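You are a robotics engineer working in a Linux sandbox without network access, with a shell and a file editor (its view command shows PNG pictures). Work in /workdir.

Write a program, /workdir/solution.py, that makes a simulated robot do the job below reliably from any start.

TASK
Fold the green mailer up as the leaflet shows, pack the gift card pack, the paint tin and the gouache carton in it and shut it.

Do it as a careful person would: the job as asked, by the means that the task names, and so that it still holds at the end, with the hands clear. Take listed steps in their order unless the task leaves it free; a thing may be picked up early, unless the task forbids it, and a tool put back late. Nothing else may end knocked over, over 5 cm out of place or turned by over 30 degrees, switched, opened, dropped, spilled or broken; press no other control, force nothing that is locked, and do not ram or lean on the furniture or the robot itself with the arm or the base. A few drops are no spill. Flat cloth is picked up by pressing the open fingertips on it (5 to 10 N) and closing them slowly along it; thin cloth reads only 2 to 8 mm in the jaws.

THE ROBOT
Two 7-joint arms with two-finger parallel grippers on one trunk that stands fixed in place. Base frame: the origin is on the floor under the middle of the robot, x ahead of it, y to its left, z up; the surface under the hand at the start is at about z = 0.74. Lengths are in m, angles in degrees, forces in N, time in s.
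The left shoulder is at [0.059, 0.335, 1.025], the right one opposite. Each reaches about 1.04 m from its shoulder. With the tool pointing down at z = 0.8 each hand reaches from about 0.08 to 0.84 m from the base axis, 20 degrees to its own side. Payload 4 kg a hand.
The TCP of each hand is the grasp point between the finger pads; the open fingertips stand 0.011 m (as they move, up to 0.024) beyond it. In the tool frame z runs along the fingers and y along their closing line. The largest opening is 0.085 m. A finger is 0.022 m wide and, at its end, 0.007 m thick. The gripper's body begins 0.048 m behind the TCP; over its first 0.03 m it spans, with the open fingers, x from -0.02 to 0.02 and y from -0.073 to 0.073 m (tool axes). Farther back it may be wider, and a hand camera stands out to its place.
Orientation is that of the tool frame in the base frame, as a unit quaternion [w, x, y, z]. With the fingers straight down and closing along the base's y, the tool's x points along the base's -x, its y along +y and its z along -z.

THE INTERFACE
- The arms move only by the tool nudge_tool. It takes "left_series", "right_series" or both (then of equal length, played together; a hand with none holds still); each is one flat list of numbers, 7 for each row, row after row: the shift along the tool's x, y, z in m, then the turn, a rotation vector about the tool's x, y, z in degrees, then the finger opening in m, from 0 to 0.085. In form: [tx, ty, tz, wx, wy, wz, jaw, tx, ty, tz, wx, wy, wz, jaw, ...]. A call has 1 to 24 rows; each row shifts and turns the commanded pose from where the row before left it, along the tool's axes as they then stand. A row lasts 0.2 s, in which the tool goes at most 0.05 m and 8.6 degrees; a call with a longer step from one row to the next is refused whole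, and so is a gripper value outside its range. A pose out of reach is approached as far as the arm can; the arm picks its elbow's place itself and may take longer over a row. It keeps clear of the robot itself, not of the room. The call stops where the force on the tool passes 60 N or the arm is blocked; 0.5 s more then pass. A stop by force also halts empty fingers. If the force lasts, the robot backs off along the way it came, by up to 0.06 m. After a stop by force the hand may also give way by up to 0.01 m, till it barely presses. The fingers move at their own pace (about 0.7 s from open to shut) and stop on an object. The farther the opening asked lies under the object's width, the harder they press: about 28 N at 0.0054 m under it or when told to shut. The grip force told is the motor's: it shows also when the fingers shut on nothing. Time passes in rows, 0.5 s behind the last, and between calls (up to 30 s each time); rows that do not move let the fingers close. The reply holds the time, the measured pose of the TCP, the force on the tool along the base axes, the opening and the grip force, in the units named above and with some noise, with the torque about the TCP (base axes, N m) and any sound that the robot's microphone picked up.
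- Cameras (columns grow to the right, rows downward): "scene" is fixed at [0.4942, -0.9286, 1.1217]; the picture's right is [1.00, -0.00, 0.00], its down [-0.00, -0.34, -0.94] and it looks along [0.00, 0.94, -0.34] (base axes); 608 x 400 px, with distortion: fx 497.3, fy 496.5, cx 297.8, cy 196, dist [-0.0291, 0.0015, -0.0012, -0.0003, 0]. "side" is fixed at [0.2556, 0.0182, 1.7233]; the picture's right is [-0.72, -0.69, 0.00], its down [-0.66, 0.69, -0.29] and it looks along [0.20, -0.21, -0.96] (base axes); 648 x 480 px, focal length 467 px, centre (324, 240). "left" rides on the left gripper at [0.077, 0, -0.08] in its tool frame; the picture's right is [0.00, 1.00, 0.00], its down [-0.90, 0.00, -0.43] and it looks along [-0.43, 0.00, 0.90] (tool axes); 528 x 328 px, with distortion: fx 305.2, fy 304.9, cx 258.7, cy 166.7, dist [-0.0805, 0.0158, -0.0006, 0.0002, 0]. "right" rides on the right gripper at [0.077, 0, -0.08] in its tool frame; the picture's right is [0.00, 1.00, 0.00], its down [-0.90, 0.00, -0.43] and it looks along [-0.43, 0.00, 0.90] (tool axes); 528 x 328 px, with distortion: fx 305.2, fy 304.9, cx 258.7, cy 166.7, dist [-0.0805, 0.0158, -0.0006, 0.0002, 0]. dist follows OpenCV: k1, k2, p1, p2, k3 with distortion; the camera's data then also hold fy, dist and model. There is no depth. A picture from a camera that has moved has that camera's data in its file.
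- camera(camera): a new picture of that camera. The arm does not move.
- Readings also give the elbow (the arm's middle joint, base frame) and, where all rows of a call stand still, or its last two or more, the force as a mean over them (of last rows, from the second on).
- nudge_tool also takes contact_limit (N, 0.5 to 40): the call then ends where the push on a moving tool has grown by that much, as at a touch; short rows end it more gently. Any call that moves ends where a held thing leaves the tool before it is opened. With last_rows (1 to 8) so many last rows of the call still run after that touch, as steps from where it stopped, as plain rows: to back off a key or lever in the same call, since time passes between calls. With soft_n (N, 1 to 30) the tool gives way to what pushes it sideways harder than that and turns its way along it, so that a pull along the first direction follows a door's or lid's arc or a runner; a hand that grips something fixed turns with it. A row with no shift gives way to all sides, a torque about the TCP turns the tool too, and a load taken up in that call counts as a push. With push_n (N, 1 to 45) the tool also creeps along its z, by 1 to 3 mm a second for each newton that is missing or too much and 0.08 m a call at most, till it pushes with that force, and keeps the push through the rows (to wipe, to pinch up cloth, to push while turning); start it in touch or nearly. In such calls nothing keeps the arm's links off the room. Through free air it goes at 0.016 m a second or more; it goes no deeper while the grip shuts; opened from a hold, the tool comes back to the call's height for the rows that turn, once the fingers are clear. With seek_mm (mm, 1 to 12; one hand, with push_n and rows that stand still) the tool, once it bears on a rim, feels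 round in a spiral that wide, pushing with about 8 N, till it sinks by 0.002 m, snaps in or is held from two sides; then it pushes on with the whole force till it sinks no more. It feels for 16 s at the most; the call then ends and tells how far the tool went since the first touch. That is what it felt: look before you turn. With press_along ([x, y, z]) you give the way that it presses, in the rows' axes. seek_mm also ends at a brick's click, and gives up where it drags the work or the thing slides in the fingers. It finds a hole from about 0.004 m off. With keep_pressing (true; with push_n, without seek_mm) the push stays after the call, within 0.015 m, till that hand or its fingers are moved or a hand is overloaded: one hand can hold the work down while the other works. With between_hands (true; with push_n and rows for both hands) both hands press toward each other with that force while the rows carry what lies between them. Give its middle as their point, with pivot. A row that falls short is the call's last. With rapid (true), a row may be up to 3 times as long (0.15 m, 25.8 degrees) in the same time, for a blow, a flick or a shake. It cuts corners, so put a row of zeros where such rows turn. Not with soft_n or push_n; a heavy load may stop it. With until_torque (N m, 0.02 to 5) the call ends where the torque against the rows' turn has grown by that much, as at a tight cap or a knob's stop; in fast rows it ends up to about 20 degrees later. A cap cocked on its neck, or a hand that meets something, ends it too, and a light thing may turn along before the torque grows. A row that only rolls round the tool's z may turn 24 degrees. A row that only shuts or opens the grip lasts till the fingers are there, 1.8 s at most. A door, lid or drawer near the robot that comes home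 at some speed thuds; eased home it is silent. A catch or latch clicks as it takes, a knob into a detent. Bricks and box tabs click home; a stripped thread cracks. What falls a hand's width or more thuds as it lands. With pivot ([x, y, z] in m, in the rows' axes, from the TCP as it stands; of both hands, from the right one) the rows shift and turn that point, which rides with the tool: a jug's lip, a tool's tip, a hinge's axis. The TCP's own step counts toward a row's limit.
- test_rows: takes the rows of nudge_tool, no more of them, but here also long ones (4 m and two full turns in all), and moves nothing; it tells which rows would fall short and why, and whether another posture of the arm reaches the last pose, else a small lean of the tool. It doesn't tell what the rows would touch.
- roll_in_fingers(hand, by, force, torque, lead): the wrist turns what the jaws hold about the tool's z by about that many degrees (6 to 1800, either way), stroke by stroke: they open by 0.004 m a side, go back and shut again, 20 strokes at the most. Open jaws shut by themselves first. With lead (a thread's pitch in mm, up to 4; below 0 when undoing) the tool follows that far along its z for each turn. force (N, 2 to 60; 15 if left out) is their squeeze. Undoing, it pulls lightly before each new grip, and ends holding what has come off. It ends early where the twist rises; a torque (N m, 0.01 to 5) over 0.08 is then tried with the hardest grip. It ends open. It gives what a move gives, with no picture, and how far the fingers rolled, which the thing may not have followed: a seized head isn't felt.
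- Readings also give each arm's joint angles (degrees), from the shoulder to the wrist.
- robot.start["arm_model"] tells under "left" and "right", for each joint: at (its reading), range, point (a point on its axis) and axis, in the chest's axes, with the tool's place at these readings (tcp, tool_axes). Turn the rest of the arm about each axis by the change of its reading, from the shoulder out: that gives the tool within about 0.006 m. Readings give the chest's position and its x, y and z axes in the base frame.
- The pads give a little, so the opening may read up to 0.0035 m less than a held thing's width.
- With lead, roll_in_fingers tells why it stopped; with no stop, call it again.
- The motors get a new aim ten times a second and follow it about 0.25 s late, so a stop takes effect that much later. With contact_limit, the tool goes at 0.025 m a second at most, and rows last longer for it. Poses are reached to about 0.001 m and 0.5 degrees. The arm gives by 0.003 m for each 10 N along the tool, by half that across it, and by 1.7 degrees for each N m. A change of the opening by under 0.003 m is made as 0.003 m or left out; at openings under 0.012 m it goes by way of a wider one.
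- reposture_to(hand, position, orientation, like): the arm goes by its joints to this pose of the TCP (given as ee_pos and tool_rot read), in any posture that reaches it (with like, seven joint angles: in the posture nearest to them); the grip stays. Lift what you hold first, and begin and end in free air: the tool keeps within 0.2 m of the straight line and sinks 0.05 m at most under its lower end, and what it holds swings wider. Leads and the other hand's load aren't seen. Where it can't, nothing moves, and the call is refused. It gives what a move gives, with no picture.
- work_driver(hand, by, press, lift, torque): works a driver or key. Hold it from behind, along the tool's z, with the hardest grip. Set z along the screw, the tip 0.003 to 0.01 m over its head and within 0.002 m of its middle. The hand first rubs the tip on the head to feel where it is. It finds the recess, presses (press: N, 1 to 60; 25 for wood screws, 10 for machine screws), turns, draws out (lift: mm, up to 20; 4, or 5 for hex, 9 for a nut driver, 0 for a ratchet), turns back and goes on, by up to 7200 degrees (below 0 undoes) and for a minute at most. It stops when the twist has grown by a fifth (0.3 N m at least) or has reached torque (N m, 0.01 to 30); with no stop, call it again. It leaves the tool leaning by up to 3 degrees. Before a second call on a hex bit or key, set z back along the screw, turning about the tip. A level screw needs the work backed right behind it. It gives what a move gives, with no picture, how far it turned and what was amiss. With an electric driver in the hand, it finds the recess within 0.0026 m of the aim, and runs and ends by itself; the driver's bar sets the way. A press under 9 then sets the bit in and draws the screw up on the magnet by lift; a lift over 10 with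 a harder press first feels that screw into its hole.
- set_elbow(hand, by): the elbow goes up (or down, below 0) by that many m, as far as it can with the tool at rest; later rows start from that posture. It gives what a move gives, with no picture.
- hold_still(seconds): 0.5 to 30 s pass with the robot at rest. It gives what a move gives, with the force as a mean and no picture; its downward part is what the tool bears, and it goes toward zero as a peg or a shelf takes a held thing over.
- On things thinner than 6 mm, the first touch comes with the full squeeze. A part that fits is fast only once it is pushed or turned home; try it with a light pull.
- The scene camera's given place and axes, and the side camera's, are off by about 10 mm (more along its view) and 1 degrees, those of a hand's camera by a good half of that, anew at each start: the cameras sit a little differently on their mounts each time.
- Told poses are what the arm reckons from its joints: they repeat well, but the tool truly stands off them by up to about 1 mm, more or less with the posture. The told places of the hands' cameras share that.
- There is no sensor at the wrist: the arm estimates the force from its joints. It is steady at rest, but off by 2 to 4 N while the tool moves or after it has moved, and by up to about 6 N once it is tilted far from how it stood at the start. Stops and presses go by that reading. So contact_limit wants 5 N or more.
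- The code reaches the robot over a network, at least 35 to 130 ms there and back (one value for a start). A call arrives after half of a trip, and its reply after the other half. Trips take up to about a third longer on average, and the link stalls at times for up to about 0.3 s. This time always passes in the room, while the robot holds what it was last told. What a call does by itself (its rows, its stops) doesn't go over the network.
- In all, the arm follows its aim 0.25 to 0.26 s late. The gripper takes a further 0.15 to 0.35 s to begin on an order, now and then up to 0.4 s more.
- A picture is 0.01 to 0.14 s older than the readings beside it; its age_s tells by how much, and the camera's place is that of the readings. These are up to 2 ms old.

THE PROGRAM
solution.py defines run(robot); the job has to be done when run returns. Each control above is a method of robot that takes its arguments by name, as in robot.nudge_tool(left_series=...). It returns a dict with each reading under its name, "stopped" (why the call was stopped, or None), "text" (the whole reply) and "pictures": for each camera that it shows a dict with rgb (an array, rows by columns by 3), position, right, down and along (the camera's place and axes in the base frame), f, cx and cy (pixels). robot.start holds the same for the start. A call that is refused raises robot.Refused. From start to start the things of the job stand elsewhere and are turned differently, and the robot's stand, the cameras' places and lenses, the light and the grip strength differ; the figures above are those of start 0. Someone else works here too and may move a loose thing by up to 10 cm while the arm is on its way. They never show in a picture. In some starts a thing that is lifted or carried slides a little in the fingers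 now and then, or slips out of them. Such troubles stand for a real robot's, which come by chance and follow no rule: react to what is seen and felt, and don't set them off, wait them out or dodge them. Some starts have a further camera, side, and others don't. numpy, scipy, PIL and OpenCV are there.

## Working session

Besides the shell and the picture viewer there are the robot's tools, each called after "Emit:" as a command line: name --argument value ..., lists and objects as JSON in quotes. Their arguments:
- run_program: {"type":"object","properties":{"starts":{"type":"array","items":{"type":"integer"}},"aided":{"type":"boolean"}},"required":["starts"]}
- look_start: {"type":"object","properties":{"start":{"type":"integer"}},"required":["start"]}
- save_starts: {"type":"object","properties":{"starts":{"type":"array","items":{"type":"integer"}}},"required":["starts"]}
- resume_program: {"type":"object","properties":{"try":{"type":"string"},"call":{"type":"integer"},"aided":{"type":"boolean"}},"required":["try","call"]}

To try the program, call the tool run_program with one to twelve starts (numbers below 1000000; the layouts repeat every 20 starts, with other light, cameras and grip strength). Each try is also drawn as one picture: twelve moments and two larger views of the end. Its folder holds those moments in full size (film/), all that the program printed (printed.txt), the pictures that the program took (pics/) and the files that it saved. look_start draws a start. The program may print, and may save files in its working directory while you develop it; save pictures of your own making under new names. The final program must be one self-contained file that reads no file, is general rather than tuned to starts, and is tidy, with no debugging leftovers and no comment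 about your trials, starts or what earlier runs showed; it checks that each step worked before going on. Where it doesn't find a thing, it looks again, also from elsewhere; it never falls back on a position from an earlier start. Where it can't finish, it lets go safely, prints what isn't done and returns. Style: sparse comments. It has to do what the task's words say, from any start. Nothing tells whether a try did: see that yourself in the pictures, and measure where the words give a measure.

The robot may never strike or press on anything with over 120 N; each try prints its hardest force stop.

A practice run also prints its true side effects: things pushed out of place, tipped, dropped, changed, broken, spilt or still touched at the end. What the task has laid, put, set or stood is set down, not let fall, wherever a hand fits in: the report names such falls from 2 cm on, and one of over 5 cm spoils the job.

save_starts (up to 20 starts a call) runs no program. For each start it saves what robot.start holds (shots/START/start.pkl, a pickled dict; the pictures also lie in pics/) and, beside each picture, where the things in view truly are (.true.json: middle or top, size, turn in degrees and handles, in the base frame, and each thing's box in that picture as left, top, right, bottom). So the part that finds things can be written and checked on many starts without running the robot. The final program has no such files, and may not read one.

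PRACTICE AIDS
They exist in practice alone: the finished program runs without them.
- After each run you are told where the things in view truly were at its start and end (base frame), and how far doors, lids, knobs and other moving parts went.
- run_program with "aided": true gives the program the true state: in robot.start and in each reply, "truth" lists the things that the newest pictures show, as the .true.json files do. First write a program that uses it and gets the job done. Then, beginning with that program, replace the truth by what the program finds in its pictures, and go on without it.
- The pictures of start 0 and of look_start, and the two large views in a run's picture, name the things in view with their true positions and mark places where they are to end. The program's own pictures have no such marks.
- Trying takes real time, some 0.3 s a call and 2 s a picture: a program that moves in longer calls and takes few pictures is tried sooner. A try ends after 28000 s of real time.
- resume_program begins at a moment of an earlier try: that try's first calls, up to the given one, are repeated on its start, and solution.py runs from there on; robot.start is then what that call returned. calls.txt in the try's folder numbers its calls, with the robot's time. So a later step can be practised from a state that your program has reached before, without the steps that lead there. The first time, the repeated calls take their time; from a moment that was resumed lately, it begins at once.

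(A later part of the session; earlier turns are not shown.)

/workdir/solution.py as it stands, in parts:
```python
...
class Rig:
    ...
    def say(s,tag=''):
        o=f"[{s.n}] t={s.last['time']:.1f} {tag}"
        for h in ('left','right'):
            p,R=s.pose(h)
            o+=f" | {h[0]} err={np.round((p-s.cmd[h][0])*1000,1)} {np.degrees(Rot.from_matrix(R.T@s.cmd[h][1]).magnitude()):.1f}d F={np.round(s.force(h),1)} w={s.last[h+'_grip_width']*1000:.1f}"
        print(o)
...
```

```bash
cd /workdir; ls runs runs/002_start4 runs/002_start4/pics | head -80; cat runs/002_start4/calls.txt | cut -c1-250; grep -v '^left_\|^chest' runs/002_start4/printed.txt | head -70 | cut -c1-330
```

```text
runs:
002_start4

runs/002_start4:
calls.txt
film
film.png
pics
printed.txt
solution.py

runs/002_start4/pics:
000_left.json
000_left.png
000_right.json
000_right.png
000_scene.json
000_scene.png
000_side.json
000_side.png
002_right.json
002_right.png
004_right.json
004_right.png
007_right.json
007_right.png
009_right.json
009_right.png
012_right.json
012_right.png
014_right.json
014_right.png
1 1.9 s nudge_tool
2 2.0 s camera
3 4.1 s nudge_tool
4 4.2 s camera
5 5.5 s nudge_tool
6 5.6 s camera
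7 8.1 s nudge_tool
8 8.1 s camera
9 10.9 s nudge_tool
10 11.0 s camera
11 13.6 s nudge_tool
12 13.6 s camera
13 15.4 s nudge_tool
14 17.8 s nudge_tool
15 18.9 s nudge_tool
16 19.6 s nudge_tool
17 20.4 s nudge_tool
18 21.1 s nudge_tool
19 22.0 s nudge_tool
20 22.7 s nudge_tool
21 23.5 s nudge_tool
22 24.2 s nudge_tool
23 25.0 s nudge_tool
24 25.9 s nudge_tool
25 28.0 s nudge_tool
26 29.3 s nudge_tool
['green mailer', 'gift card pack', 'green mailer inside', 'paint tin', 'gouache carton', 'green mailer back wall', 'green mailer left back ear', 'goods tray', 'green mailer left outer wall', 'green mailer lid', 'green mailer left lid wing', 'green mailer left wall top', 'green mailer right back ear', 'green mailer front wall', '
[1] t=1.9  | l err=[-0.3  0.4  0.1] 0.0d F=[ 0.9 -1.8 -0.1] w=85.1 | r err=[ -1.6   9.  -22.4] 6.2d F=[-1.2  1.5 -0.1] w=85.1
1.5273761749267578 dict_keys(['stopped', 'text', 'time', 'left_ee_pos', 'left_tool_rot', 'left_contact_force', 'left_ft_torque', 'left_grip_width', 'left_grip_force', 'left_joint angles', 'left_elbow', 'right_ee_pos', 'right_tool_rot', 'right_contact_force', 'right_ft_torque', 'right_grip_width', 'right_grip_force', 'right_joint
time: 1.9
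right_ee_pos: [0.5284, -0.181, 1.0976]
right_tool_rot: [-0.167, 0.0, 0.986, -0.001]
right_contact_force: [-1.2, 1.5, -0.1]
right_ft_torque: [-0.23, -0.17, 0.0]
right_grip_width: 0.0851
right_grip_force: 0.0
right_joint angles: [10.1, 42.3, -13.7, 38.9, 2.5, 117.6, 159.1]
right_elbow: [0.339, -0.2858, 1.3369]
right hand out of reach, approached as far as the arm can: row 4 (row 4: joint 6 at its end (1 is at the shoulder); short by 0.024 m and 6.0 degrees)
left joints allow a turn about the tool's z of: [60.0, -350.0]
right joints allow a turn about the tool's z of: [340.0, -20.0]
0.6210422515869141 dict_keys(['stopped', 'text', 'taken', 'truth', 'pictures']) taken
[2] t=4.1  | l err=[-0.2  0.2  0.1] 0.0d F=[ 1.  -1.6 -0.1] w=85.1 | r err=[ 27.4   9.7 -30.6] 6.2d F=[2.1 1.  0. ] w=85.1
[4] t=5.5  | l err=[-0.2  0.2  0.2] 0.0d F=[ 1.2 -1.8  0. ] w=85.1 | r err=[ 27.    8.7 -25.3] 6.2d F=[0.3 0.6 0. ] w=85.1
[6] t=8.1  | l err=[-0.1  0.1  0.1] 0.0d F=[ 1.1 -1.4  0. ] w=85.1 | r err=[ 27.4   8.5 -24.3] 6.2d F=[ 0.8 -0.3 -1.5] w=85.1
[8] t=10.9  | l err=[-0.1  0.2  0.1] 0.0d F=[ 1.  -1.5 -0.1] w=85.1 | r err=[13.5 20.4 -7.4] 6.3d F=[ 0.5 -0.3 -0.9] w=85.1
[10] t=13.6  | l err=[0.  0.1 0. ] 0.1d F=[ 1.4 -1.4 -0.3] w=85.1 | r err=[ -4.7  20.1 -12.4] 6.2d F=[ 1.4 -0.7  2.4] w=85.1
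[12] t=15.4  | l err=[-0.1  0.2  0.1] 0.0d F=[ 0.6 -1.4 -0.6] w=85.1 | r err=[ -1.3  21.  -36.2] 6.5d F=[0.2 1.3 2.1] w=0.0
STOP stopped in row 9 (right hand): the force on the tool passed its limit at 60 N (the readings are from after the stop); the commanded pose is now the measured one
[13] t=17.8  | l err=[-0.1  0.2  0.2] 0.0d F=[ 0.4 -0.5  0.1] w=85.1 | r err=[0. 0. 0.] 0.0d F=[-1.6  0.8  3.1] w=0.0
STOP stopped in row 1 (right hand): the force on the tool changed by as much as was asked; the commanded pose now lies on the row's line, as far along as the tool got
[14] t=18.9  | l err=[-0.1  0.2  0.1] 0.0d F=[ 0.4 -0.4  0.1] w=85.1 | r err=[0. 0. 0.] 0.0d F=[-1.5 -1.3  1. ] w=0.0
time: 18.9
right_ee_pos: [0.4197, -0.4061, 0.7653]
right_tool_rot: [0.052, 0.0, 0.999, 0.003]
right_contact_force: [-1.5, -1.3, 1.0]
right_ft_torque: [0.22, -0.12, -0.01]
right_grip_width: 0.0
right_grip_force: 0.1
right_joint angles: [-28.4, 36.7, -20.0, 126.6, 39.1, 16.2, 155.2]
right_elbow: [0.2769, -0.4538, 1.3642]
right joints allow a turn about the tool's z of: [360.0, -50.0]
stops so far: 1, the hardest at 60 N
stopped in row 1 (right hand): the force on the tool changed by as much as was asked; the commanded pose now lies on the row's line, as far along as the tool got
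[15] t=19.6  | l err=[-0.1  0.2  0.2] 0.0d F=[ 0.5 -0.4  0.2] w=85.1 | r err=[0.1 0.2 0. ] 0.1d F=[-2.1 -2.5  2.7] w=0.0
[ 0.4198 -0.4059  0.7653]
[16] t=20.4  | l err=[-0.2  0.2  0.1] 0.0d F=[ 0.5 -0.5  0.1] w=85.1 | r err=[0.1 0.3 0. ] 0.1d F=[-2.  -2.5  2.6] w=0.0
[ 0.4198 -0.4058  0.7653]
[17] t=21.1  | l err=[-0.2  0.2  0.1] 0.0d F=[ 0.5 -0.5  0.1] w=85.1 | r err=[0.1 0.3 0. ] 0.1d F=[-1.9 -2.4  2.6] w=0.0
[ 0.4198 -0.4058  0.7653]
[18] t=22.0  | l err=[-0.1  0.1  0.1] 0.0d F=[ 1.  -0.6 -0.2] w=85.1 | r err=[ 0.4  0.8 -0.3] 0.2d F=[ 1.6 -0.3  2.2] w=0.0
[ 0.4201 -0.4053  0.764 ]
[19] t=22.7  | l err=[-0.2  0.2  0.1] 0.0d F=[ 0.9 -0.6 -0.1] w=85.1 | r err=[0.3 0.8 0.7] 0.2d F=[-0.4  0.1  6.1] w=0.0
[ 0.42   -0.4053  0.764 ]
[20] t=23.5  | l err=[-0.2  0.3  0.1] 0.0d F=[ 0.9 -0.6 -0.2] w=85.1 | r err=[0.3 0.8 1.7] 0.2d F=[-0.7  0.1  8.1] w=0.0
[ 0.42   -0.4053  0.764 ]
[21] t=24.2  | l err=[-0.3  0.3  0.2] 0.0d F=[ 0.9 -0.5 -0.2] w=85.1 | r err=[0.3 0.8 1.7] 0.2d F=[-0.8  0.1  8.6] w=0.0
[ 0.42   -0.4053  0.764 ]
[22] t=25.0  | l err=[-0.2  0.3  0.2] 0.0d F=[ 1.  -0.5 -0.2] w=85.1 | r err=[0.3 0.8 1.7] 0.2d F=[-0.8  0.1  8.6] w=0.0
[ 0.42   -0.4053  0.764 ]
[23] t=25.9  | l err=[0.  0.2 0.1] 0.0d F=[ 1.  -1.   0.1] w=85.1 | r err=[-0.7  0.9 -0.9] 0.0d F=[ 1.   1.1 -0.5] w=72.0
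STOP stopped in row 2 (right hand): the force on the tool changed by as much as was asked; the commanded pose now lies on the row's line, as far along as the tool got
[24] t=28.0  | l err=[-0.1  0.2  0.1] 0.0d F=[ 0.7 -0.1  0.1] w=85.1 | r err=[0. 0. 0.] 0.0d F=[-0.4  1.   2.1] w=85.1
time: 28.0
right_ee_pos: [0.4003, -0.4493, 0.751]
right_tool_rot: [0.001, -0.001, 1.0, 0.001]
right_contact_force: [-0.4, 1.0, 2.1]
right_ft_torque: [-0.05, -0.02, 0.16]
right_grip_width: 0.0851
right_grip_force: 0.4
right_joint angles: [-39.9, 42.0, -28.5, 122.4, 45.4, 26.5, 155.8]
right_elbow: [0.2701, -0.5141, 1.3402]
right joints allow a turn about the tool's z of: [360.0, -40.0]
stops so far: 1, the hardest at 60 N
stopped in row 2 (right hand): the force on the tool changed by as much as was asked; the commanded pose now lies on the row's line, as far along as the tool got
[25] t=29.3  | l err=[-0.1  0.1  0.1] 0.0d F=[ 0.7 -0.5  0.2] w=85.1 | r err=[-0.6  0.5 -0.2] 0.4d F=[0.4 0.2 1.8] w=85.1
```

View /workdir/runs/002_start4/film.png

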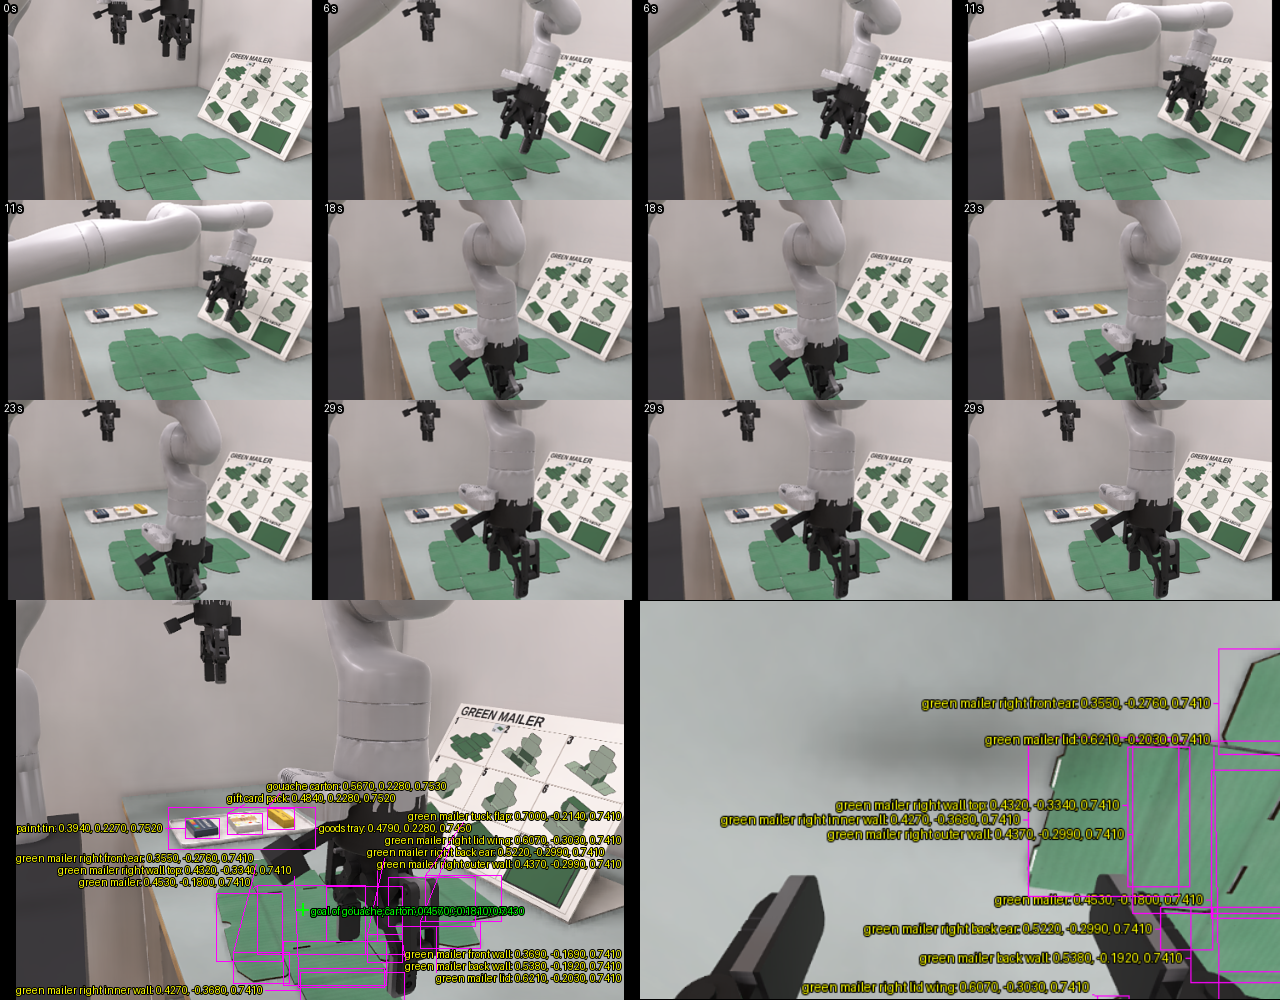

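```bash
cd /workdir; python3 - <<'E'
import cv2,numpy as np
ims=[cv2.imread(f'runs/002_start4/pics/{n:03d}_right.png') for n in (2,4,7,9,12,14)]
ims=[cv2.resize(i,None,fx=1.5,fy=1.5,interpolation=cv2.INTER_CUBIC) for i in ims]
cv2.imwrite('v/a.png',np.vstack([np.hstack(ims[i*2:i*2+2]) for i in range(3)]))
E
ls runs/002_start4/film; python3 -c "
import cv2;print(cv2.imread('/workdir/runs/002_start4/film/'+__import__('os').listdir('/workdir/runs/002_start4/film')[0]).shape)"
```

```text
00_0s.png
01_6s.png
02_6s.png
03_11s.png
04_11s.png
05_18s.png
06_18s.png
07_23s.png
08_23s.png
09_29s.png
10_29s.png
11_29s.png
(400, 640, 3)
```

View /workdir/v/a.png

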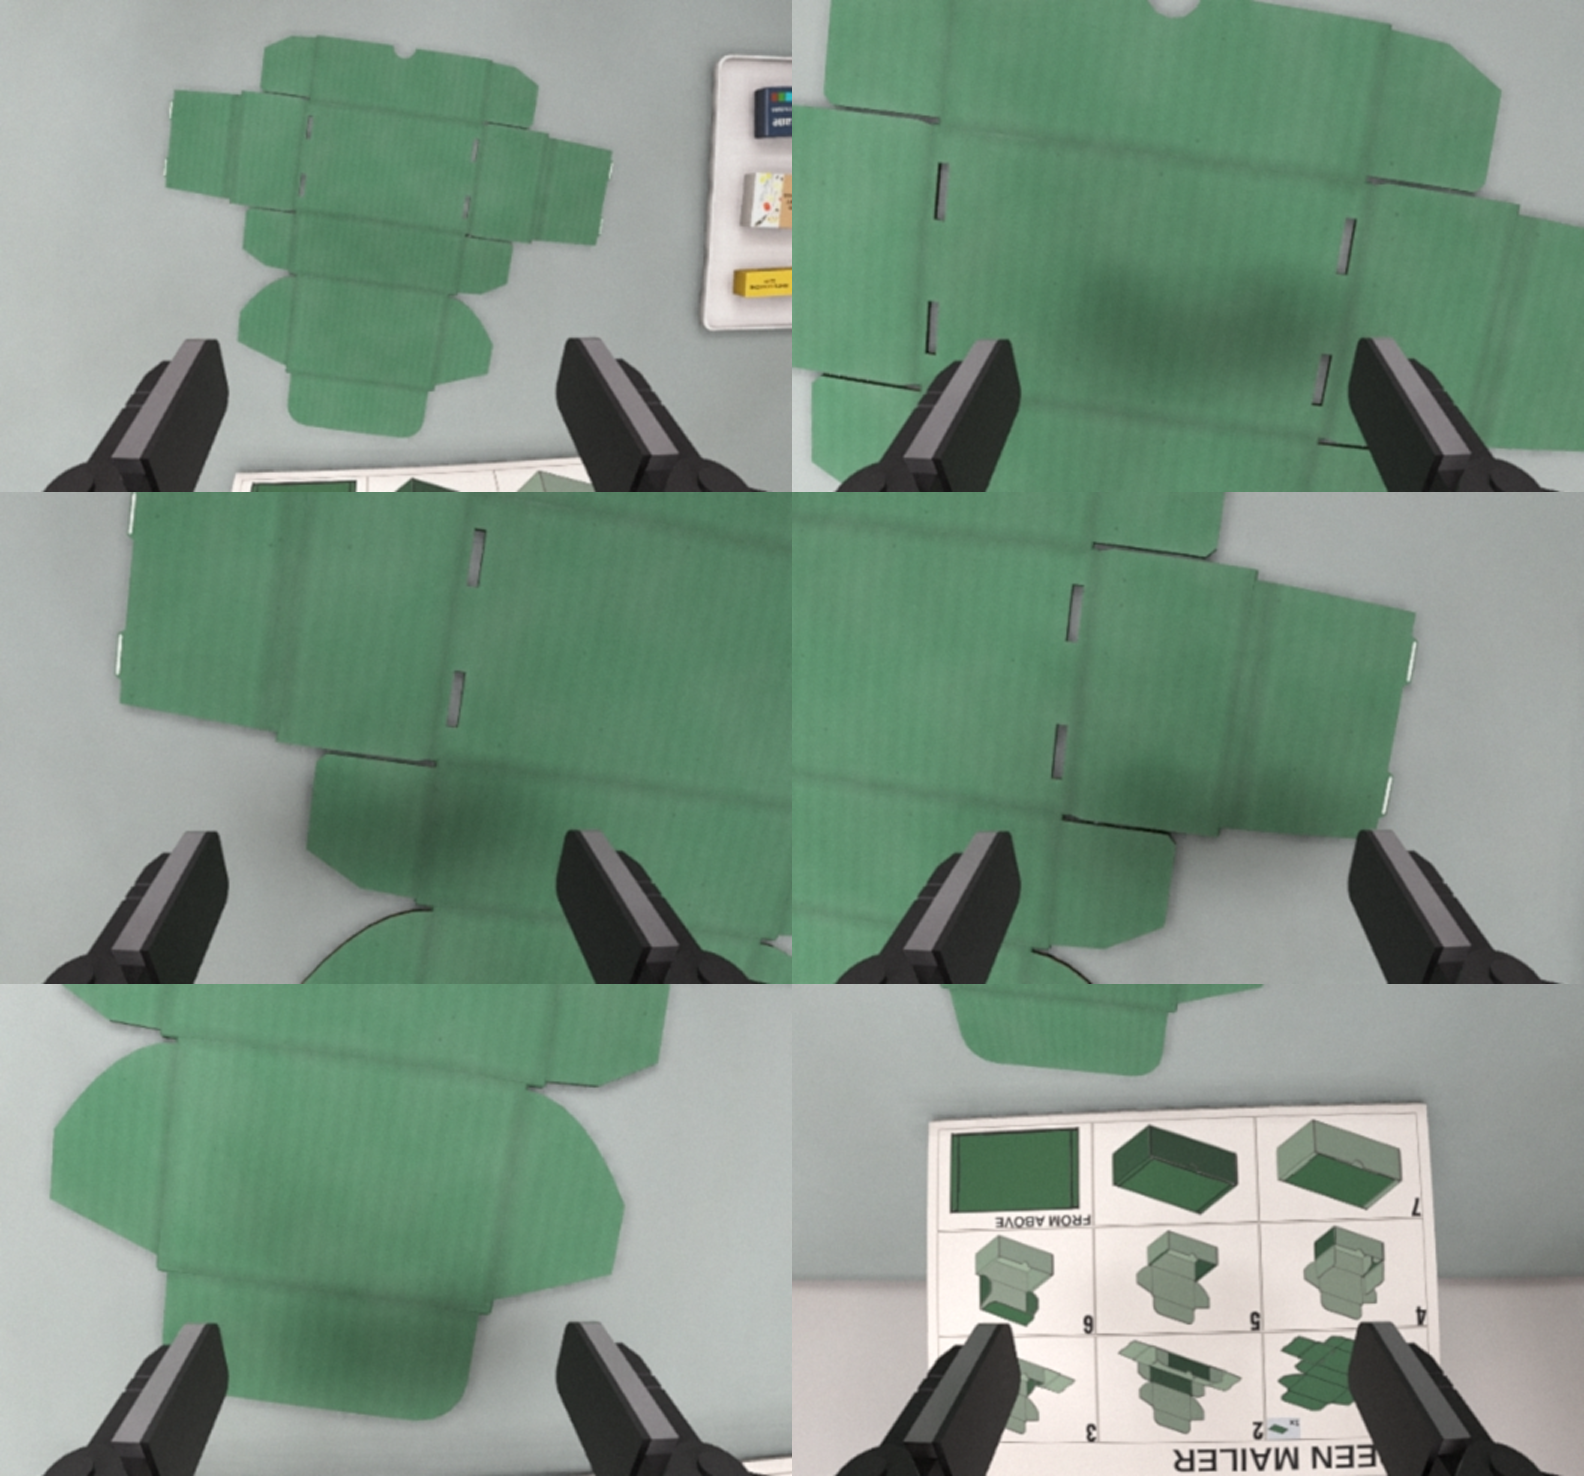

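```bash
cd /workdir; cat > dev/viz.py <<'E'
import cv2,json,numpy as np
def load(p):
    c=json.load(open(p+'.json')); c['rgb']=cv2.imread(p+'.png')[:,:,::-1].copy(); return c
def project(c,P):
    P=np.asarray(P,float); d=P-np.array(c['position'])
    z=d@np.array(c['along']); x=d@np.array(c['right'])/z; y=d@np.array(c['down'])/z
    k1,k2,p1,p2,k3=c.get('dist',[0]*5); r2=x*x+y*y; k=1+k1*r2+k2*r2**2+k3*r2**3
    xd=x*k+2*p1*x*y+p2*(r2+2*x*x); yd=y*k+p1*(r2+2*y*y)+2*p2*x*y
    return np.stack([c['f']*xd+c['cx'],c.get('fy',c['f'])*yd+c['cy']],-1)
def rect(c,o,yaw,z,ur=(-.24,.24),vr=(-.14,.30),res=0.0004):
    u,v=np.meshgrid(np.arange(ur[0],ur[1],res),np.arange(vr[1],vr[0],-res))
    a=np.radians(yaw); P=np.stack([o[0]+u*np.cos(a)-v*np.sin(a),o[1]+u*np.sin(a)+v*np.cos(a),u*0+z],-1)
    q=project(c,P).astype(np.float32)
    return cv2.remap(c['rgb'],q[...,0],q[...,1],cv2.INTER_CUBIC)
E
python3 - <<'E'
import sys; sys.path.insert(0,'dev')
from viz import *
c=load('runs/002_start4/pics/002_right')
im=rect(c,(0.453,-0.18),-98,0.743)[:,:,::-1].copy()
for u in range(-240,241,20):
    x=int((u+240)/0.4); cv2.line(im,(x,0),(x,8),(0,0,255)); cv2.putText(im,str(u),(x-12,20),0,0.35,(0,0,255))
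for v in range(-140,301,20):
    y=int((300-v)/0.4); cv2.line(im,(0,y),(8,y),(0,0,255)); cv2.putText(im,str(v),(10,y+4),0,0.35,(0,0,255))
for u in range(-240,241,20):
  for v in range(-140,301,20): cv2.circle(im,(int((u+240)/0.4),int((300-v)/0.4)),1,(0,0,255),-1)
cv2.imwrite('v/a.png',im)
im=cv2.imread('runs/002_start4/pics/014_right.png')[60:328,80:440][::-1,::-1]
cv2.imwrite('v/b.png',cv2.resize(im,None,fx=4,fy=4,interpolation=cv2.INTER_CUBIC))
E
```

```text
(no output)
```

View /workdir/v/a.png

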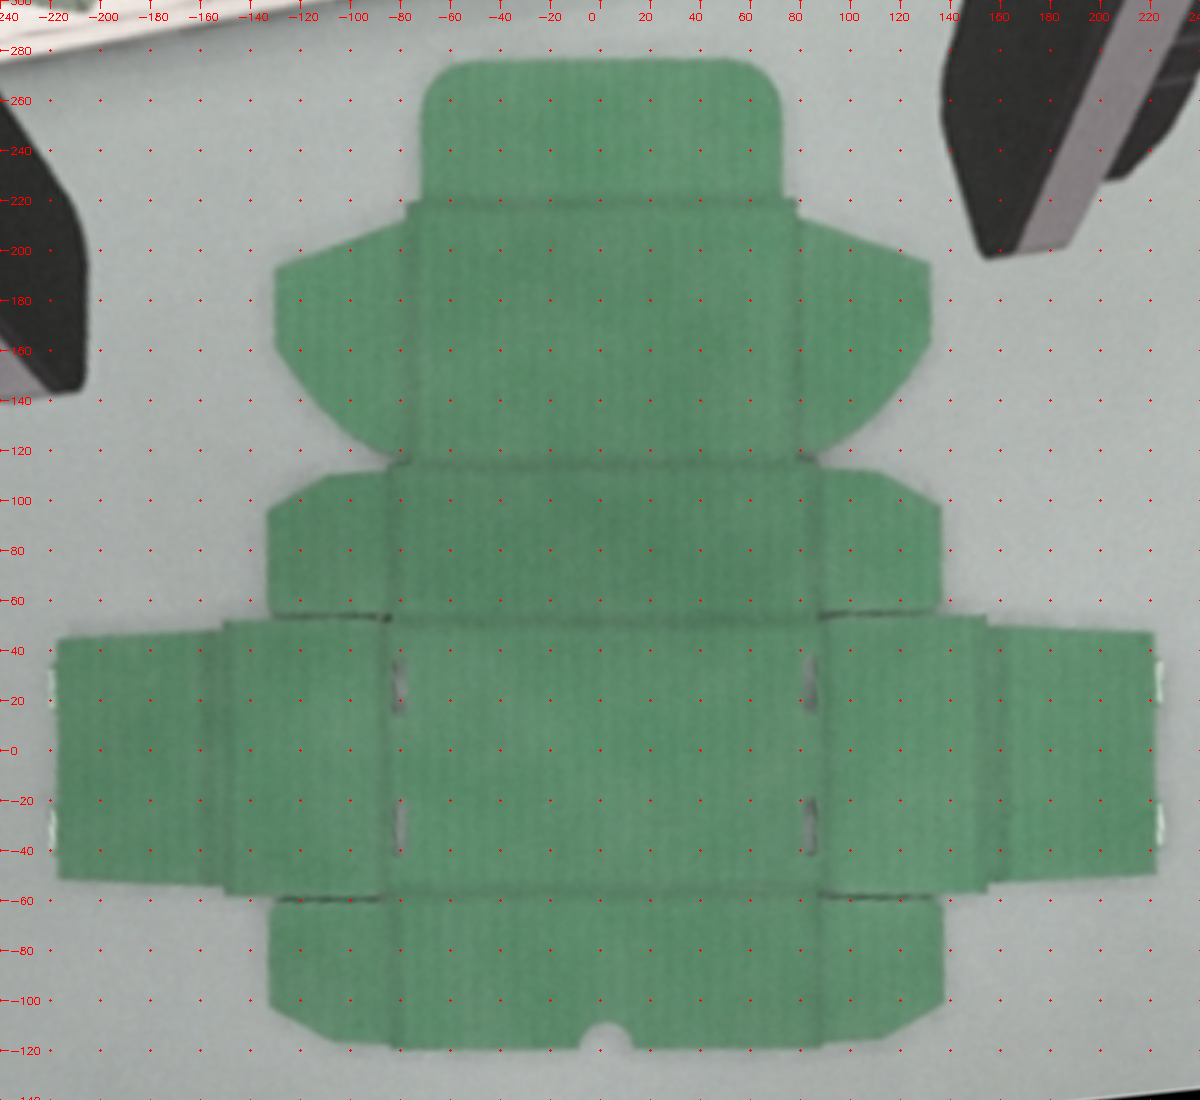

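View /workdir/v/b.png

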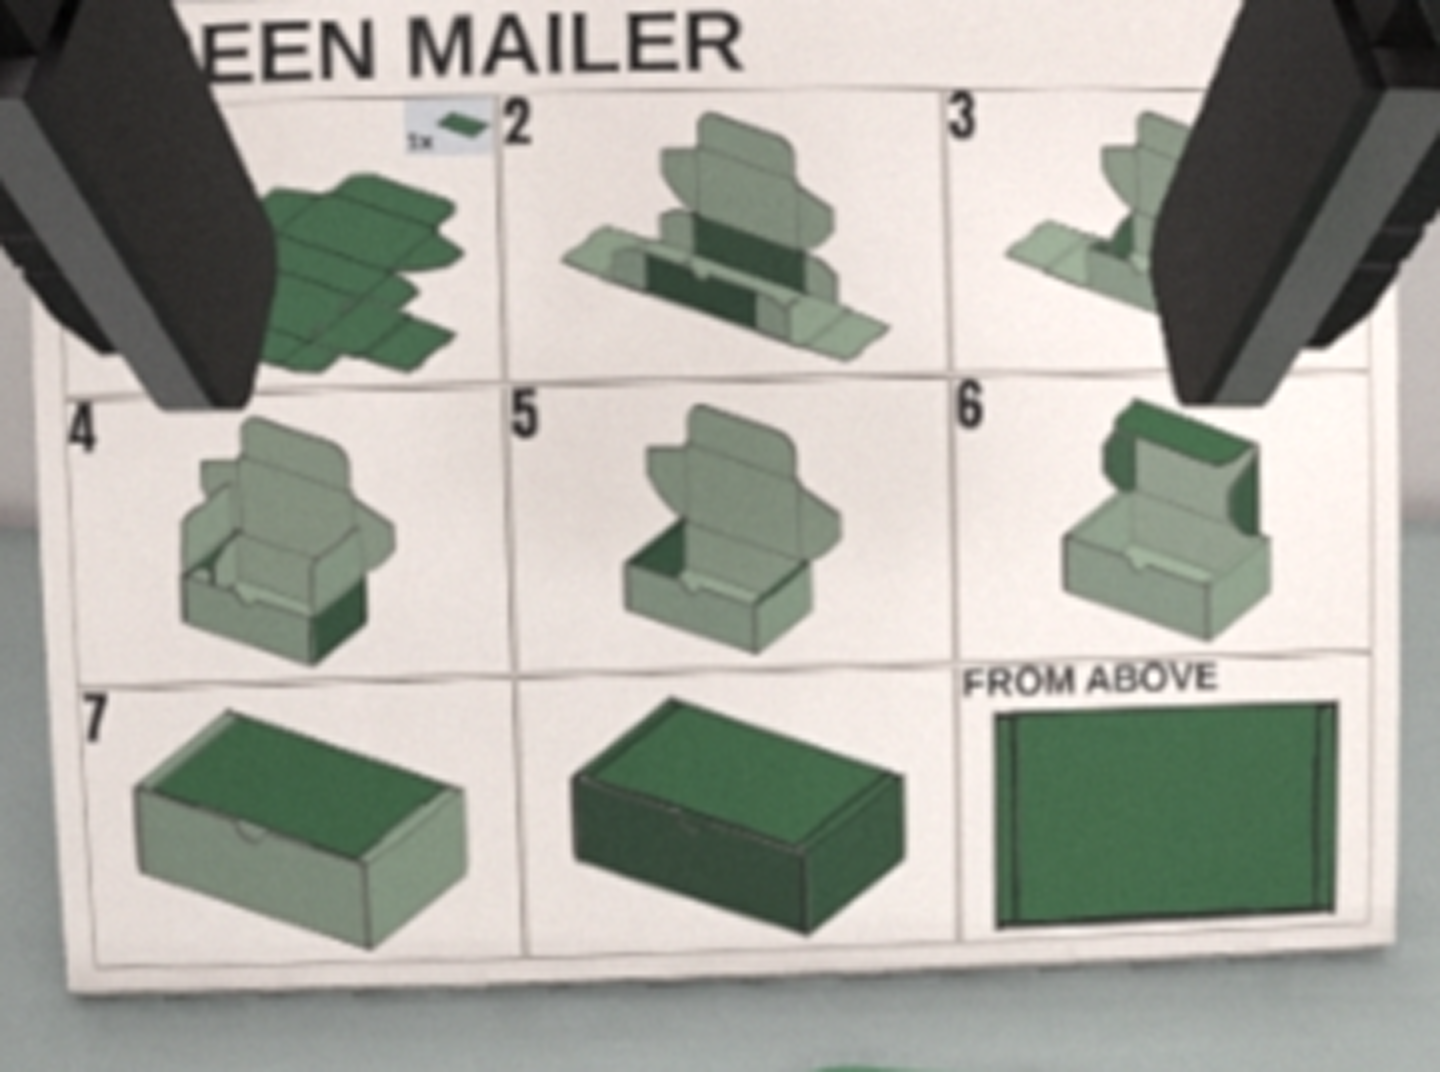

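```bash
cd /workdir; cat > dev/lib0.py <<'E'
import numpy as np, time, pickle, re
from scipy.spatial.transform import Rotation as Rot, Slerp
np.set_printoptions(suppress=True,linewidth=200)
X,Y,Z=np.eye(3)
TABLE=0.740
def unit(v):
    v=np.asarray(v,float); return v/np.linalg.norm(v)
def quatR(q): return Rot.from_quat([q[1],q[2],q[3],q[0]]).as_matrix()
def rot(axis,deg): return Rot.from_rotvec(unit(axis)*np.radians(deg)).as_matrix()
def ext(w): return 0.011-0.044+np.sqrt(0.0575**2-(0.037-(0.0854-w)/2)**2)
def down(az):
    c,s=np.cos(np.radians(az)),np.sin(np.radians(az))
    return np.array([[c,s,0],[s,-c,0],[0,0,-1.]])
def sind(a): return np.sin(np.radians(a))
def cosd(a): return np.cos(np.radians(a))
class Box:
    def __init__(s,x,y,yaw): s.o=np.array([x,y,TABLE]); s.yaw=yaw; s.R=rot(Z,yaw)
    def P(s,p): return s.o+s.R@(np.asarray(p,float)/1000)
    def inv(s,p): return s.R.T@(p-s.o)*1000
    def tip(s,p,R,w=0,off=(0,0,0)):
        R=s.R@R
        return (s.P(p)-R@(np.array([0,0,ext(w/1000)])+np.array(off)/1000),R,w/1000)

class Rig:
    def __init__(s,robot):
        s.robot=robot; s.last=robot.start; s.cmd={}; s.n=0; s.T={}
        for h in ('left','right'):
            s.cmd[h]=s.pose(h)+(min(0.085,max(0,s.last[h+'_grip_width'])),)
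        s.take(robot.start)
    def take(s,r):
        s.fresh={t['name'].replace('green mailer ',''):t for t in r.get('truth',[]) or []}
        s.T.update(s.fresh)
    def box(s):
        m=s.T['green mailer']; return Box(*m['centre'][:2],m['yaw'])
    def pose(s,h): return np.array(s.last[h+'_ee_pos'],float),quatR(s.last[h+'_tool_rot'])
    def force(s,h): return np.array(s.last[h+'_contact_force'],float)
    def go(s,left=None,right=None,step=0.04,turn=8,**kw):
        way={h:(w if isinstance(w,list) else [w]) for h,w in (('left',left),('right',right)) if w is not None}
        cur={h:s.cmd[h] for h in way}; rows={h:[] for h in way}; ends=[]
        for i in range(max(map(len,way.values()))):
            tg={h:w[min(i,len(w)-1)] for h,w in way.items()}
            n=1
            for h in way:
                n=max(n,int(np.ceil(np.linalg.norm(tg[h][0]-cur[h][0])/step)),int(np.ceil(np.degrees(Rot.from_matrix(cur[h][1].T@tg[h][1]).magnitude())/turn)))
            st=dict(cur)
            for k in range(1,n+1):
                for h in way:
                    p0,R0,j0=st[h]; p1,R1,j1=tg[h]
                    rv=Rot.from_matrix(R0.T@R1).as_rotvec()
                    p=p0+(p1-p0)*k/n; R=R0@Rot.from_rotvec(rv*k/n).as_matrix()
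                    rows[h].append([*(cur[h][1].T@(p-cur[h][0])),*np.degrees(rv/n),j1])
                    cur[h]=(p,R,j1)
                ends.append(dict(cur))
        for a in range(0,len(ends),24):
            b=min(a+24,len(ends))
            s.last=s.robot.nudge_tool(**{h+'_series':[float(x) for r in rows[h][a:b] for x in r] for h in way},**kw)
            s.n+=1; s.take(s.last)
            notes=[l for l in s.last['text'].split('\n') if not re.match(r'(left_|right_|time|chest|stops so far|stopped in|(left|right) joints allow)',l)]
            if notes: print('   NOTE',s.n,notes)
            if s.last['stopped'] or 'out of reach' in s.last['text']:
                if s.last['stopped'] and 'as was asked' not in s.last['stopped']: print('   STOP',s.n,s.last['stopped'])
                for h in way: s.cmd[h]=s.pose(h)+(ends[b-1][h][2],)
                return False
            s.cmd.update(ends[b-1])
        return True
    def shift(s,h,d,w=None,**kw):
        p,R,j=s.cmd[h]; return s.go(**{h:(p+np.asarray(d)/1000,R,j if w is None else w/1000)},**kw)
    def say(s,tag='',B=None):
        o=f"[{s.n}] t={s.last['time']:.1f} {tag}"
        for h in ('left','right'):
            p,R=s.pose(h); F=s.force(h); e=(p-s.cmd[h][0])*1000
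            if B is not None: F=B.R.T@F; e=B.R.T@e; o+=f" | {h[0]} tip={np.round(B.inv(p+R[:,2]*ext(s.last[h+'_grip_width'])),1)}"
            o+=f" e={np.round(e,1)} {np.degrees(Rot.from_matrix(R.T@s.cmd[h][1]).magnitude()):.1f}d F={np.round(F,1)} w={s.last[h+'_grip_width']*1000:.1f}"
        print(o)
    def angles(s):
        m=s.T['green mailer']
        print('     ',m['centre'],m['yaw'],m.get('tilt'),{''.join(w[0] for w in k.split()):t['now'] for k,t in sorted(s.fresh.items()) if 'now' in t and abs(t['now'])>0.5})
    def shot(s,c):
        r=s.robot.camera(camera=c); s.n+=1; s.take(r)
        return r['pictures'][c]
    def press(s,h,mm=3,depth=30):
        s.shift(h,(0,0,-depth),contact_limit=6); s.shift(h,(0,0,-mm))
E
cat > dev/e2.py <<'E'
def run(robot):
    g=Rig(robot); B=g.box()
    # look at the right gripper with the left camera
    RL=rot(X,-40)@down(180+90+180)
    g.go(left=(np.array([0.45,0.25,1.0]),down(270),0.085),right=(np.array([0.45,-0.2,0.9]),down(180),0.0)); g.say()
    g.go(left=(np.array([0.45,0.25,1.0]),down(360),0.085)); g.say()
    g.go(left=(np.array([0.45,0.25,1.0]),down(450),0.085)); g.say()
    g.go(left=(np.array([0.45,0.05,0.90]),rot(X,-64.6)@down(450),0.085)); g.say()
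    g.shot('left')
    g.go(right=(np.array([0.45,-0.2,0.9]),down(90),0.0)); g.say(); g.shot('left')
    g.shift('right',(0,0,0),w=85); g.shot('left')
    g.go(left=(np.array([0.45,0.1,0.95]),down(450),0.0),right=B.tip((40,-135,40),down(-90))); g.say()
    g.go(left=B.tip((-100,0,25),down(180))); g.say('',B)
    g.press('left',4); g.say('held',B)
    g.go(right=B.tip((40,-135,10),down(-90))); g.press('right',-0.5); g.say('table',B)
    g.shift('right',B.R@[0,15,0],contact_limit=5,step=0.002); g.say('edge',B)
    g.shift('right',B.R@[0,1,0]); g.say('edge+1',B)
    p0=B.inv(g.cmd['right'][0]+g.cmd['right'][1][:,2]*ext(0))
    for a in (4,8,14,20,30):
        g.go(right=B.tip(p0+[0,63*(1-cosd(a)),63*sind(a)],down(-90))); g.say(f'a={a}',B); g.angles()
    g.shot('scene'); g.angles(); g.shot('right'); g.angles()
E
cat dev/lib0.py dev/e2.py > solution.py; pip list 2>/dev/null | head -50; which gcc g++
```

```text
which: no gcc in (/usr/local/sbin:/usr/local/bin:/usr/sbin:/usr/bin:/sbin:/bin)
which: no g++ in (/usr/local/sbin:/usr/local/bin:/usr/sbin:/usr/bin:/sbin:/bin)
```

Emit:
run_program --starts '[4]' --aided true

```text
start 4: the program ran to its end; ended at 34 s after 25 calls; force stops 0; side effects: mailer left side is still touched; picture: runs/003_start4/film.png
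truly, at the start (base frame, m): green mailer middle [0.453, -0.18, 0.741], turned -98.0 degrees; gift card pack middle [0.484, 0.228, 0.752], turned -92.0 degrees; green mailer inside top [0.457, -0.181, 0.743], turned -98.0 degrees; paint tin middle [0.394, 0.227, 0.752], turned -87.0 degrees; gouache carton middle [0.567, 0.228, 0.753], turned -88.0 degrees; green mailer back wall middle [0.538, -0.192, 0.741], turned to -0.0 degrees (shut 90.0, open 0.0); green mailer left back ear middle [0.551, -0.084, 0.741], turned to 0.0 degrees (shut 90.0, open 0.0); goods tray middle [0.479, 0.228, 0.745], turned -90.0 degrees; green mailer left outer wall middle [0.469, -0.061, 0.741], turned to -0.0 degrees (shut 90.0, open 0.0); green mailer lid middle [0.621, -0.203, 0.741], turned to -0.0 degrees (shut 90.0, open 0.0); green mailer left lid wing middle [0.635, -0.104, 0.741], turned to 0.0 degrees (shut 90.0, open 0.0); green mailer left wall top middle [0.474, -0.027, 0.741], turned to 0.0 degrees (shut 90.0, open 0.0); green mailer right back ear middle [0.522, -0.299, 0.741], turned to 0.0 degrees (shut 90.0, open 0.0); green mailer front wall middle [0.369, -0.169, 0.741], turned to 0.0 degrees (shut 90.0, open 0.0); green mailer left inner wall middle [0.479, 0.007, 0.741], turned to 0.0 degrees (shut 90.0, open 0.0); green mailer left front ear middle [0.385, -0.061, 0.741], turned to -0.0 degrees (shut 90.0, open 0.0)
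truly, at the end (base frame, m): green mailer middle [0.461, -0.181, 0.742], turned -96.0 degrees; gift card pack middle [0.484, 0.228, 0.752], turned -92.0 degrees; green mailer inside top [0.465, -0.181, 0.743], turned -96.0 degrees; paint tin middle [0.394, 0.227, 0.752], turned -87.0 degrees; gouache carton middle [0.567, 0.228, 0.753], turned -88.0 degrees; green mailer left outer wall middle [0.475, -0.061, 0.741], turned to -0.0 degrees (shut 90.0, open 0.0); green mailer left wall top middle [0.478, -0.027, 0.742], turned to 0.0 degrees (shut 90.0, open 0.0); green mailer front wall middle [0.377, -0.171, 0.742], turned to 0.0 degrees (shut 90.0, open 0.0); green mailer left front ear middle [0.39, -0.063, 0.742], turned to 0.0 degrees (shut 90.0, open 0.0); green mailer left back ear middle [0.557, -0.082, 0.742], turned to 0.0 degrees (shut 90.0, open 0.0); green mailer left inner wall middle [0.482, 0.007, 0.742], turned to -0.0 degrees (shut 90.0, open 0.0); green mailer right front ear middle [0.366, -0.279, 0.742], turned to 0.0 degrees (shut 90.0, open 0.0); green mailer back wall middle [0.546, -0.19, 0.741], turned to -0.0 degrees (shut 90.0, open 0.0); green mailer right outer wall middle [0.448, -0.3, 0.742], turned to -0.0 degrees (shut 90.0, open 0.0); green mailer right wall top middle [0.444, -0.335, 0.741], turned to 0.0 degrees (shut 90.0, open 0.0); green mailer left lid wing middle [0.641, -0.1, 0.742], turned to 0.0 degrees (shut 90.0, open 0.0)
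truly, parts that move: green mailer back wall turns from 90 (shut) to 0 (open) degrees: -0 at the start, -0 to -0 on the way, -0 at the end; green mailer left back ear turns from 90 (shut) to 0 (open) degrees: 0 at the start, 0 to 0 on the way, 0 at the end; green mailer left outer wall turns from 90 (shut) to 0 (open) degrees: -0 at the start, -0 to -0 on the way, -0 at the end; green mailer lid turns from 90 (shut) to 0 (open) degrees: -0 at the start, -0 to -0 on the way, -0 at the end; green mailer left lid wing turns from 90 (shut) to 0 (open) degrees: 0 at the start, 0 to 0 on the way, 0 at the end; green mailer left wall top turns from 90 (shut) to 0 (open) degrees: 0 at the start, 0 to 0 on the way, 0 at the end; green mailer right back ear turns from 90 (shut) to 0 (open) degrees: 0 at the start, 0 to 0 on the way, 0 at the end; green mailer front wall turns from 90 (shut) to 0 (open) degrees: 0 at the start, 0 to 0 on the way, 0 at the end
 F=[ 0.  -0.6  0.6] w=85.1 e=[-0.3 -0.2 -0.1] 0.3d F=[-0.1  0.9 -0.3] w=0.0
[3] t=8.9  e=[0.3 0.7 0. ] 0.2d F=[ 0.4 -0.5  1. ] w=85.1 e=[-0.4 -0.2  0. ] 0.3d F=[ 0.4 -0.1  0. ] w=0.0
[4] t=11.5  e=[0.2 0.4 0.8] 0.2d F=[ 2.6 -3.  -3.8] w=85.1 e=[-0.3 -0.4 -0.1] 0.3d F=[-0.3 -1.7  0.7] w=0.0
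[6] t=14.5  e=[0.2 0.4 0.8] 0.0d F=[ 2.9 -2.8 -3.5] w=85.1 e=[-0.3 -0.1 -0.3] 0.2d F=[ 0.8  0.6 -1.1] w=0.0
[10] t=19.1  e=[0.4 0.8 1. ] 0.2d F=[ 0.7 -0.4  0.1] w=0.0 e=[-0.4 -0.8 -0. ] 0.3d F=[ 0.2 -1.9  1. ] w=0.0
[11] t=21.8  | l tip=[-100.5    0.    25.8] e=[-0.5  0.1  0.8] 0.3d F=[1.5 0.3 0.2] w=0.0 | r tip=[  40.  -135.4   40.3] e=[-0.1 -0.4  0.3] 0.2d F=[-0.8  0.6 -0.6] w=0.0
[13] t=24.5 held | l tip=[-100.5    0.6    2.2] e=[0.3 0.3 3.9] 0.0d F=[-0.3 -1.5  6.7] w=0.0 | r tip=[  40.  -135.5   40.3] e=[-0.1 -0.5  0.3] 0.2d F=[-0.7  0.3 -0.3] w=0.0
[16] t=27.3 table | l tip=[-100.5    0.6    2.3] e=[0.3 0.3 4. ] 0.2d F=[ 1.2 -0.   0.3] w=0.0 | r tip=[  40.2 -135.5   -0.2] e=[-0.2  0.1 -0.5] 0.1d F=[-0.7 -0.4  1.3] w=0.0
[17] t=29.5 edge | l tip=[-100.5    0.6    2.4] e=[0.3 0.3 4.1] 0.2d F=[1.1 0.2 0.4] w=0.0 | r tip=[  39.6 -119.7    0.1] e=[-0.7  1.  -0.2] 0.1d F=[0.4 0.4 1.7] w=0.0
[18] t=30.2 edge+1 | l tip=[-100.4    0.7    2.4] e=[0.3 0.5 4.1] 0.2d F=[1.1 0.2 0.2] w=0.0 | r tip=[  40.2 -118.7   -0. ] e=[-0.2  0.9 -0.3] 0.1d F=[ 0.7 -0.3  1.5] w=0.0
[19] t=31.0 a=4 | l tip=[-100.5    0.6    2.4] e=[0.3 0.3 4.1] 0.2d F=[1.2 0.1 0.2] w=0.0 | r tip=[  40.  -118.7    5. ] e=[-0.3  0.7  0.3] 0.4d F=[-0.2  0.7 -0.3] w=0.0
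      [0.461, -0.181, 0.742] -96.0 0 {}
[20] t=31.7 a=8 | l tip=[-100.5    0.6    2.4] e=[0.3 0.3 4.1] 0.2d F=[1.1 0.1 0.4] w=0.0 | r tip=[  41.  -118.1    9.2] e=[0.7 0.9 0.1] 0.3d F=[-0.3  0.1  0.6] w=0.0
      [0.461, -0.181, 0.742] -96.0 0 {}
[21] t=32.5 a=14 | l tip=[-100.5    0.6    2.4] e=[0.3 0.3 4.1] 0.2d F=[ 1.  -0.2  0.3] w=0.0 | r tip=[  40.3 -117.    15.2] e=[-0.   0.7 -0.3] 0.3d F=[0.5 0.4 0.3] w=0.0
      [0.461, -0.181, 0.742] -96.0 0 {}
[22] t=33.2 a=20 | l tip=[-100.5    0.6    2.4] e=[0.3 0.3 4.1] 0.2d F=[ 1.  -0.2  0.4] w=0.0 | r tip=[  40.4 -115.2   22. ] e=[0.1 0.5 0.2] 0.3d F=[-0.2 -0.5  0.3] w=0.0
      [0.461, -0.181, 0.742] -96.0 0 {}
[23] t=34.0 a=30 | l tip=[-100.5    0.6    2.4] e=[0.3 0.3 4.1] 0.2d F=[ 1.1 -0.   0.2] w=0.0 | r tip=[  39.7 -110.3   31.6] e=[-0.6  0.8 -0.2] 0.4d F=[ 0.9 -0.6  0.2] w=0.0
      [0.461, -0.181, 0.742] -96.0 0 {}
      [0.461, -0.181, 0.742] -96.0 0 {}
      [0.461, -0.181, 0.742] -96.0 0 {}
```

```bash
cd /workdir; ls runs/003_start4/pics/*.png; python3 - <<'E'
import cv2,numpy as np,glob
fs=sorted(glob.glob('runs/003_start4/pics/*.png'))[4:]
ims=[cv2.imread(f) for f in fs]
ims=[cv2.resize(i,(792,492),interpolation=cv2.INTER_CUBIC) for i in ims]
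while len(ims)%2: ims.append(ims[0]*0)
cv2.imwrite('v/a.png',np.vstack([np.hstack(ims[i*2:i*2+2]) for i in range(len(ims)//2)]))
E
```

```text
runs/003_start4/pics/000_left.png
runs/003_start4/pics/000_right.png
runs/003_start4/pics/000_scene.png
runs/003_start4/pics/000_side.png
runs/003_start4/pics/007_left.png
runs/003_start4/pics/009_left.png
runs/003_start4/pics/011_left.png
runs/003_start4/pics/029_scene.png
runs/003_start4/pics/030_right.png
```

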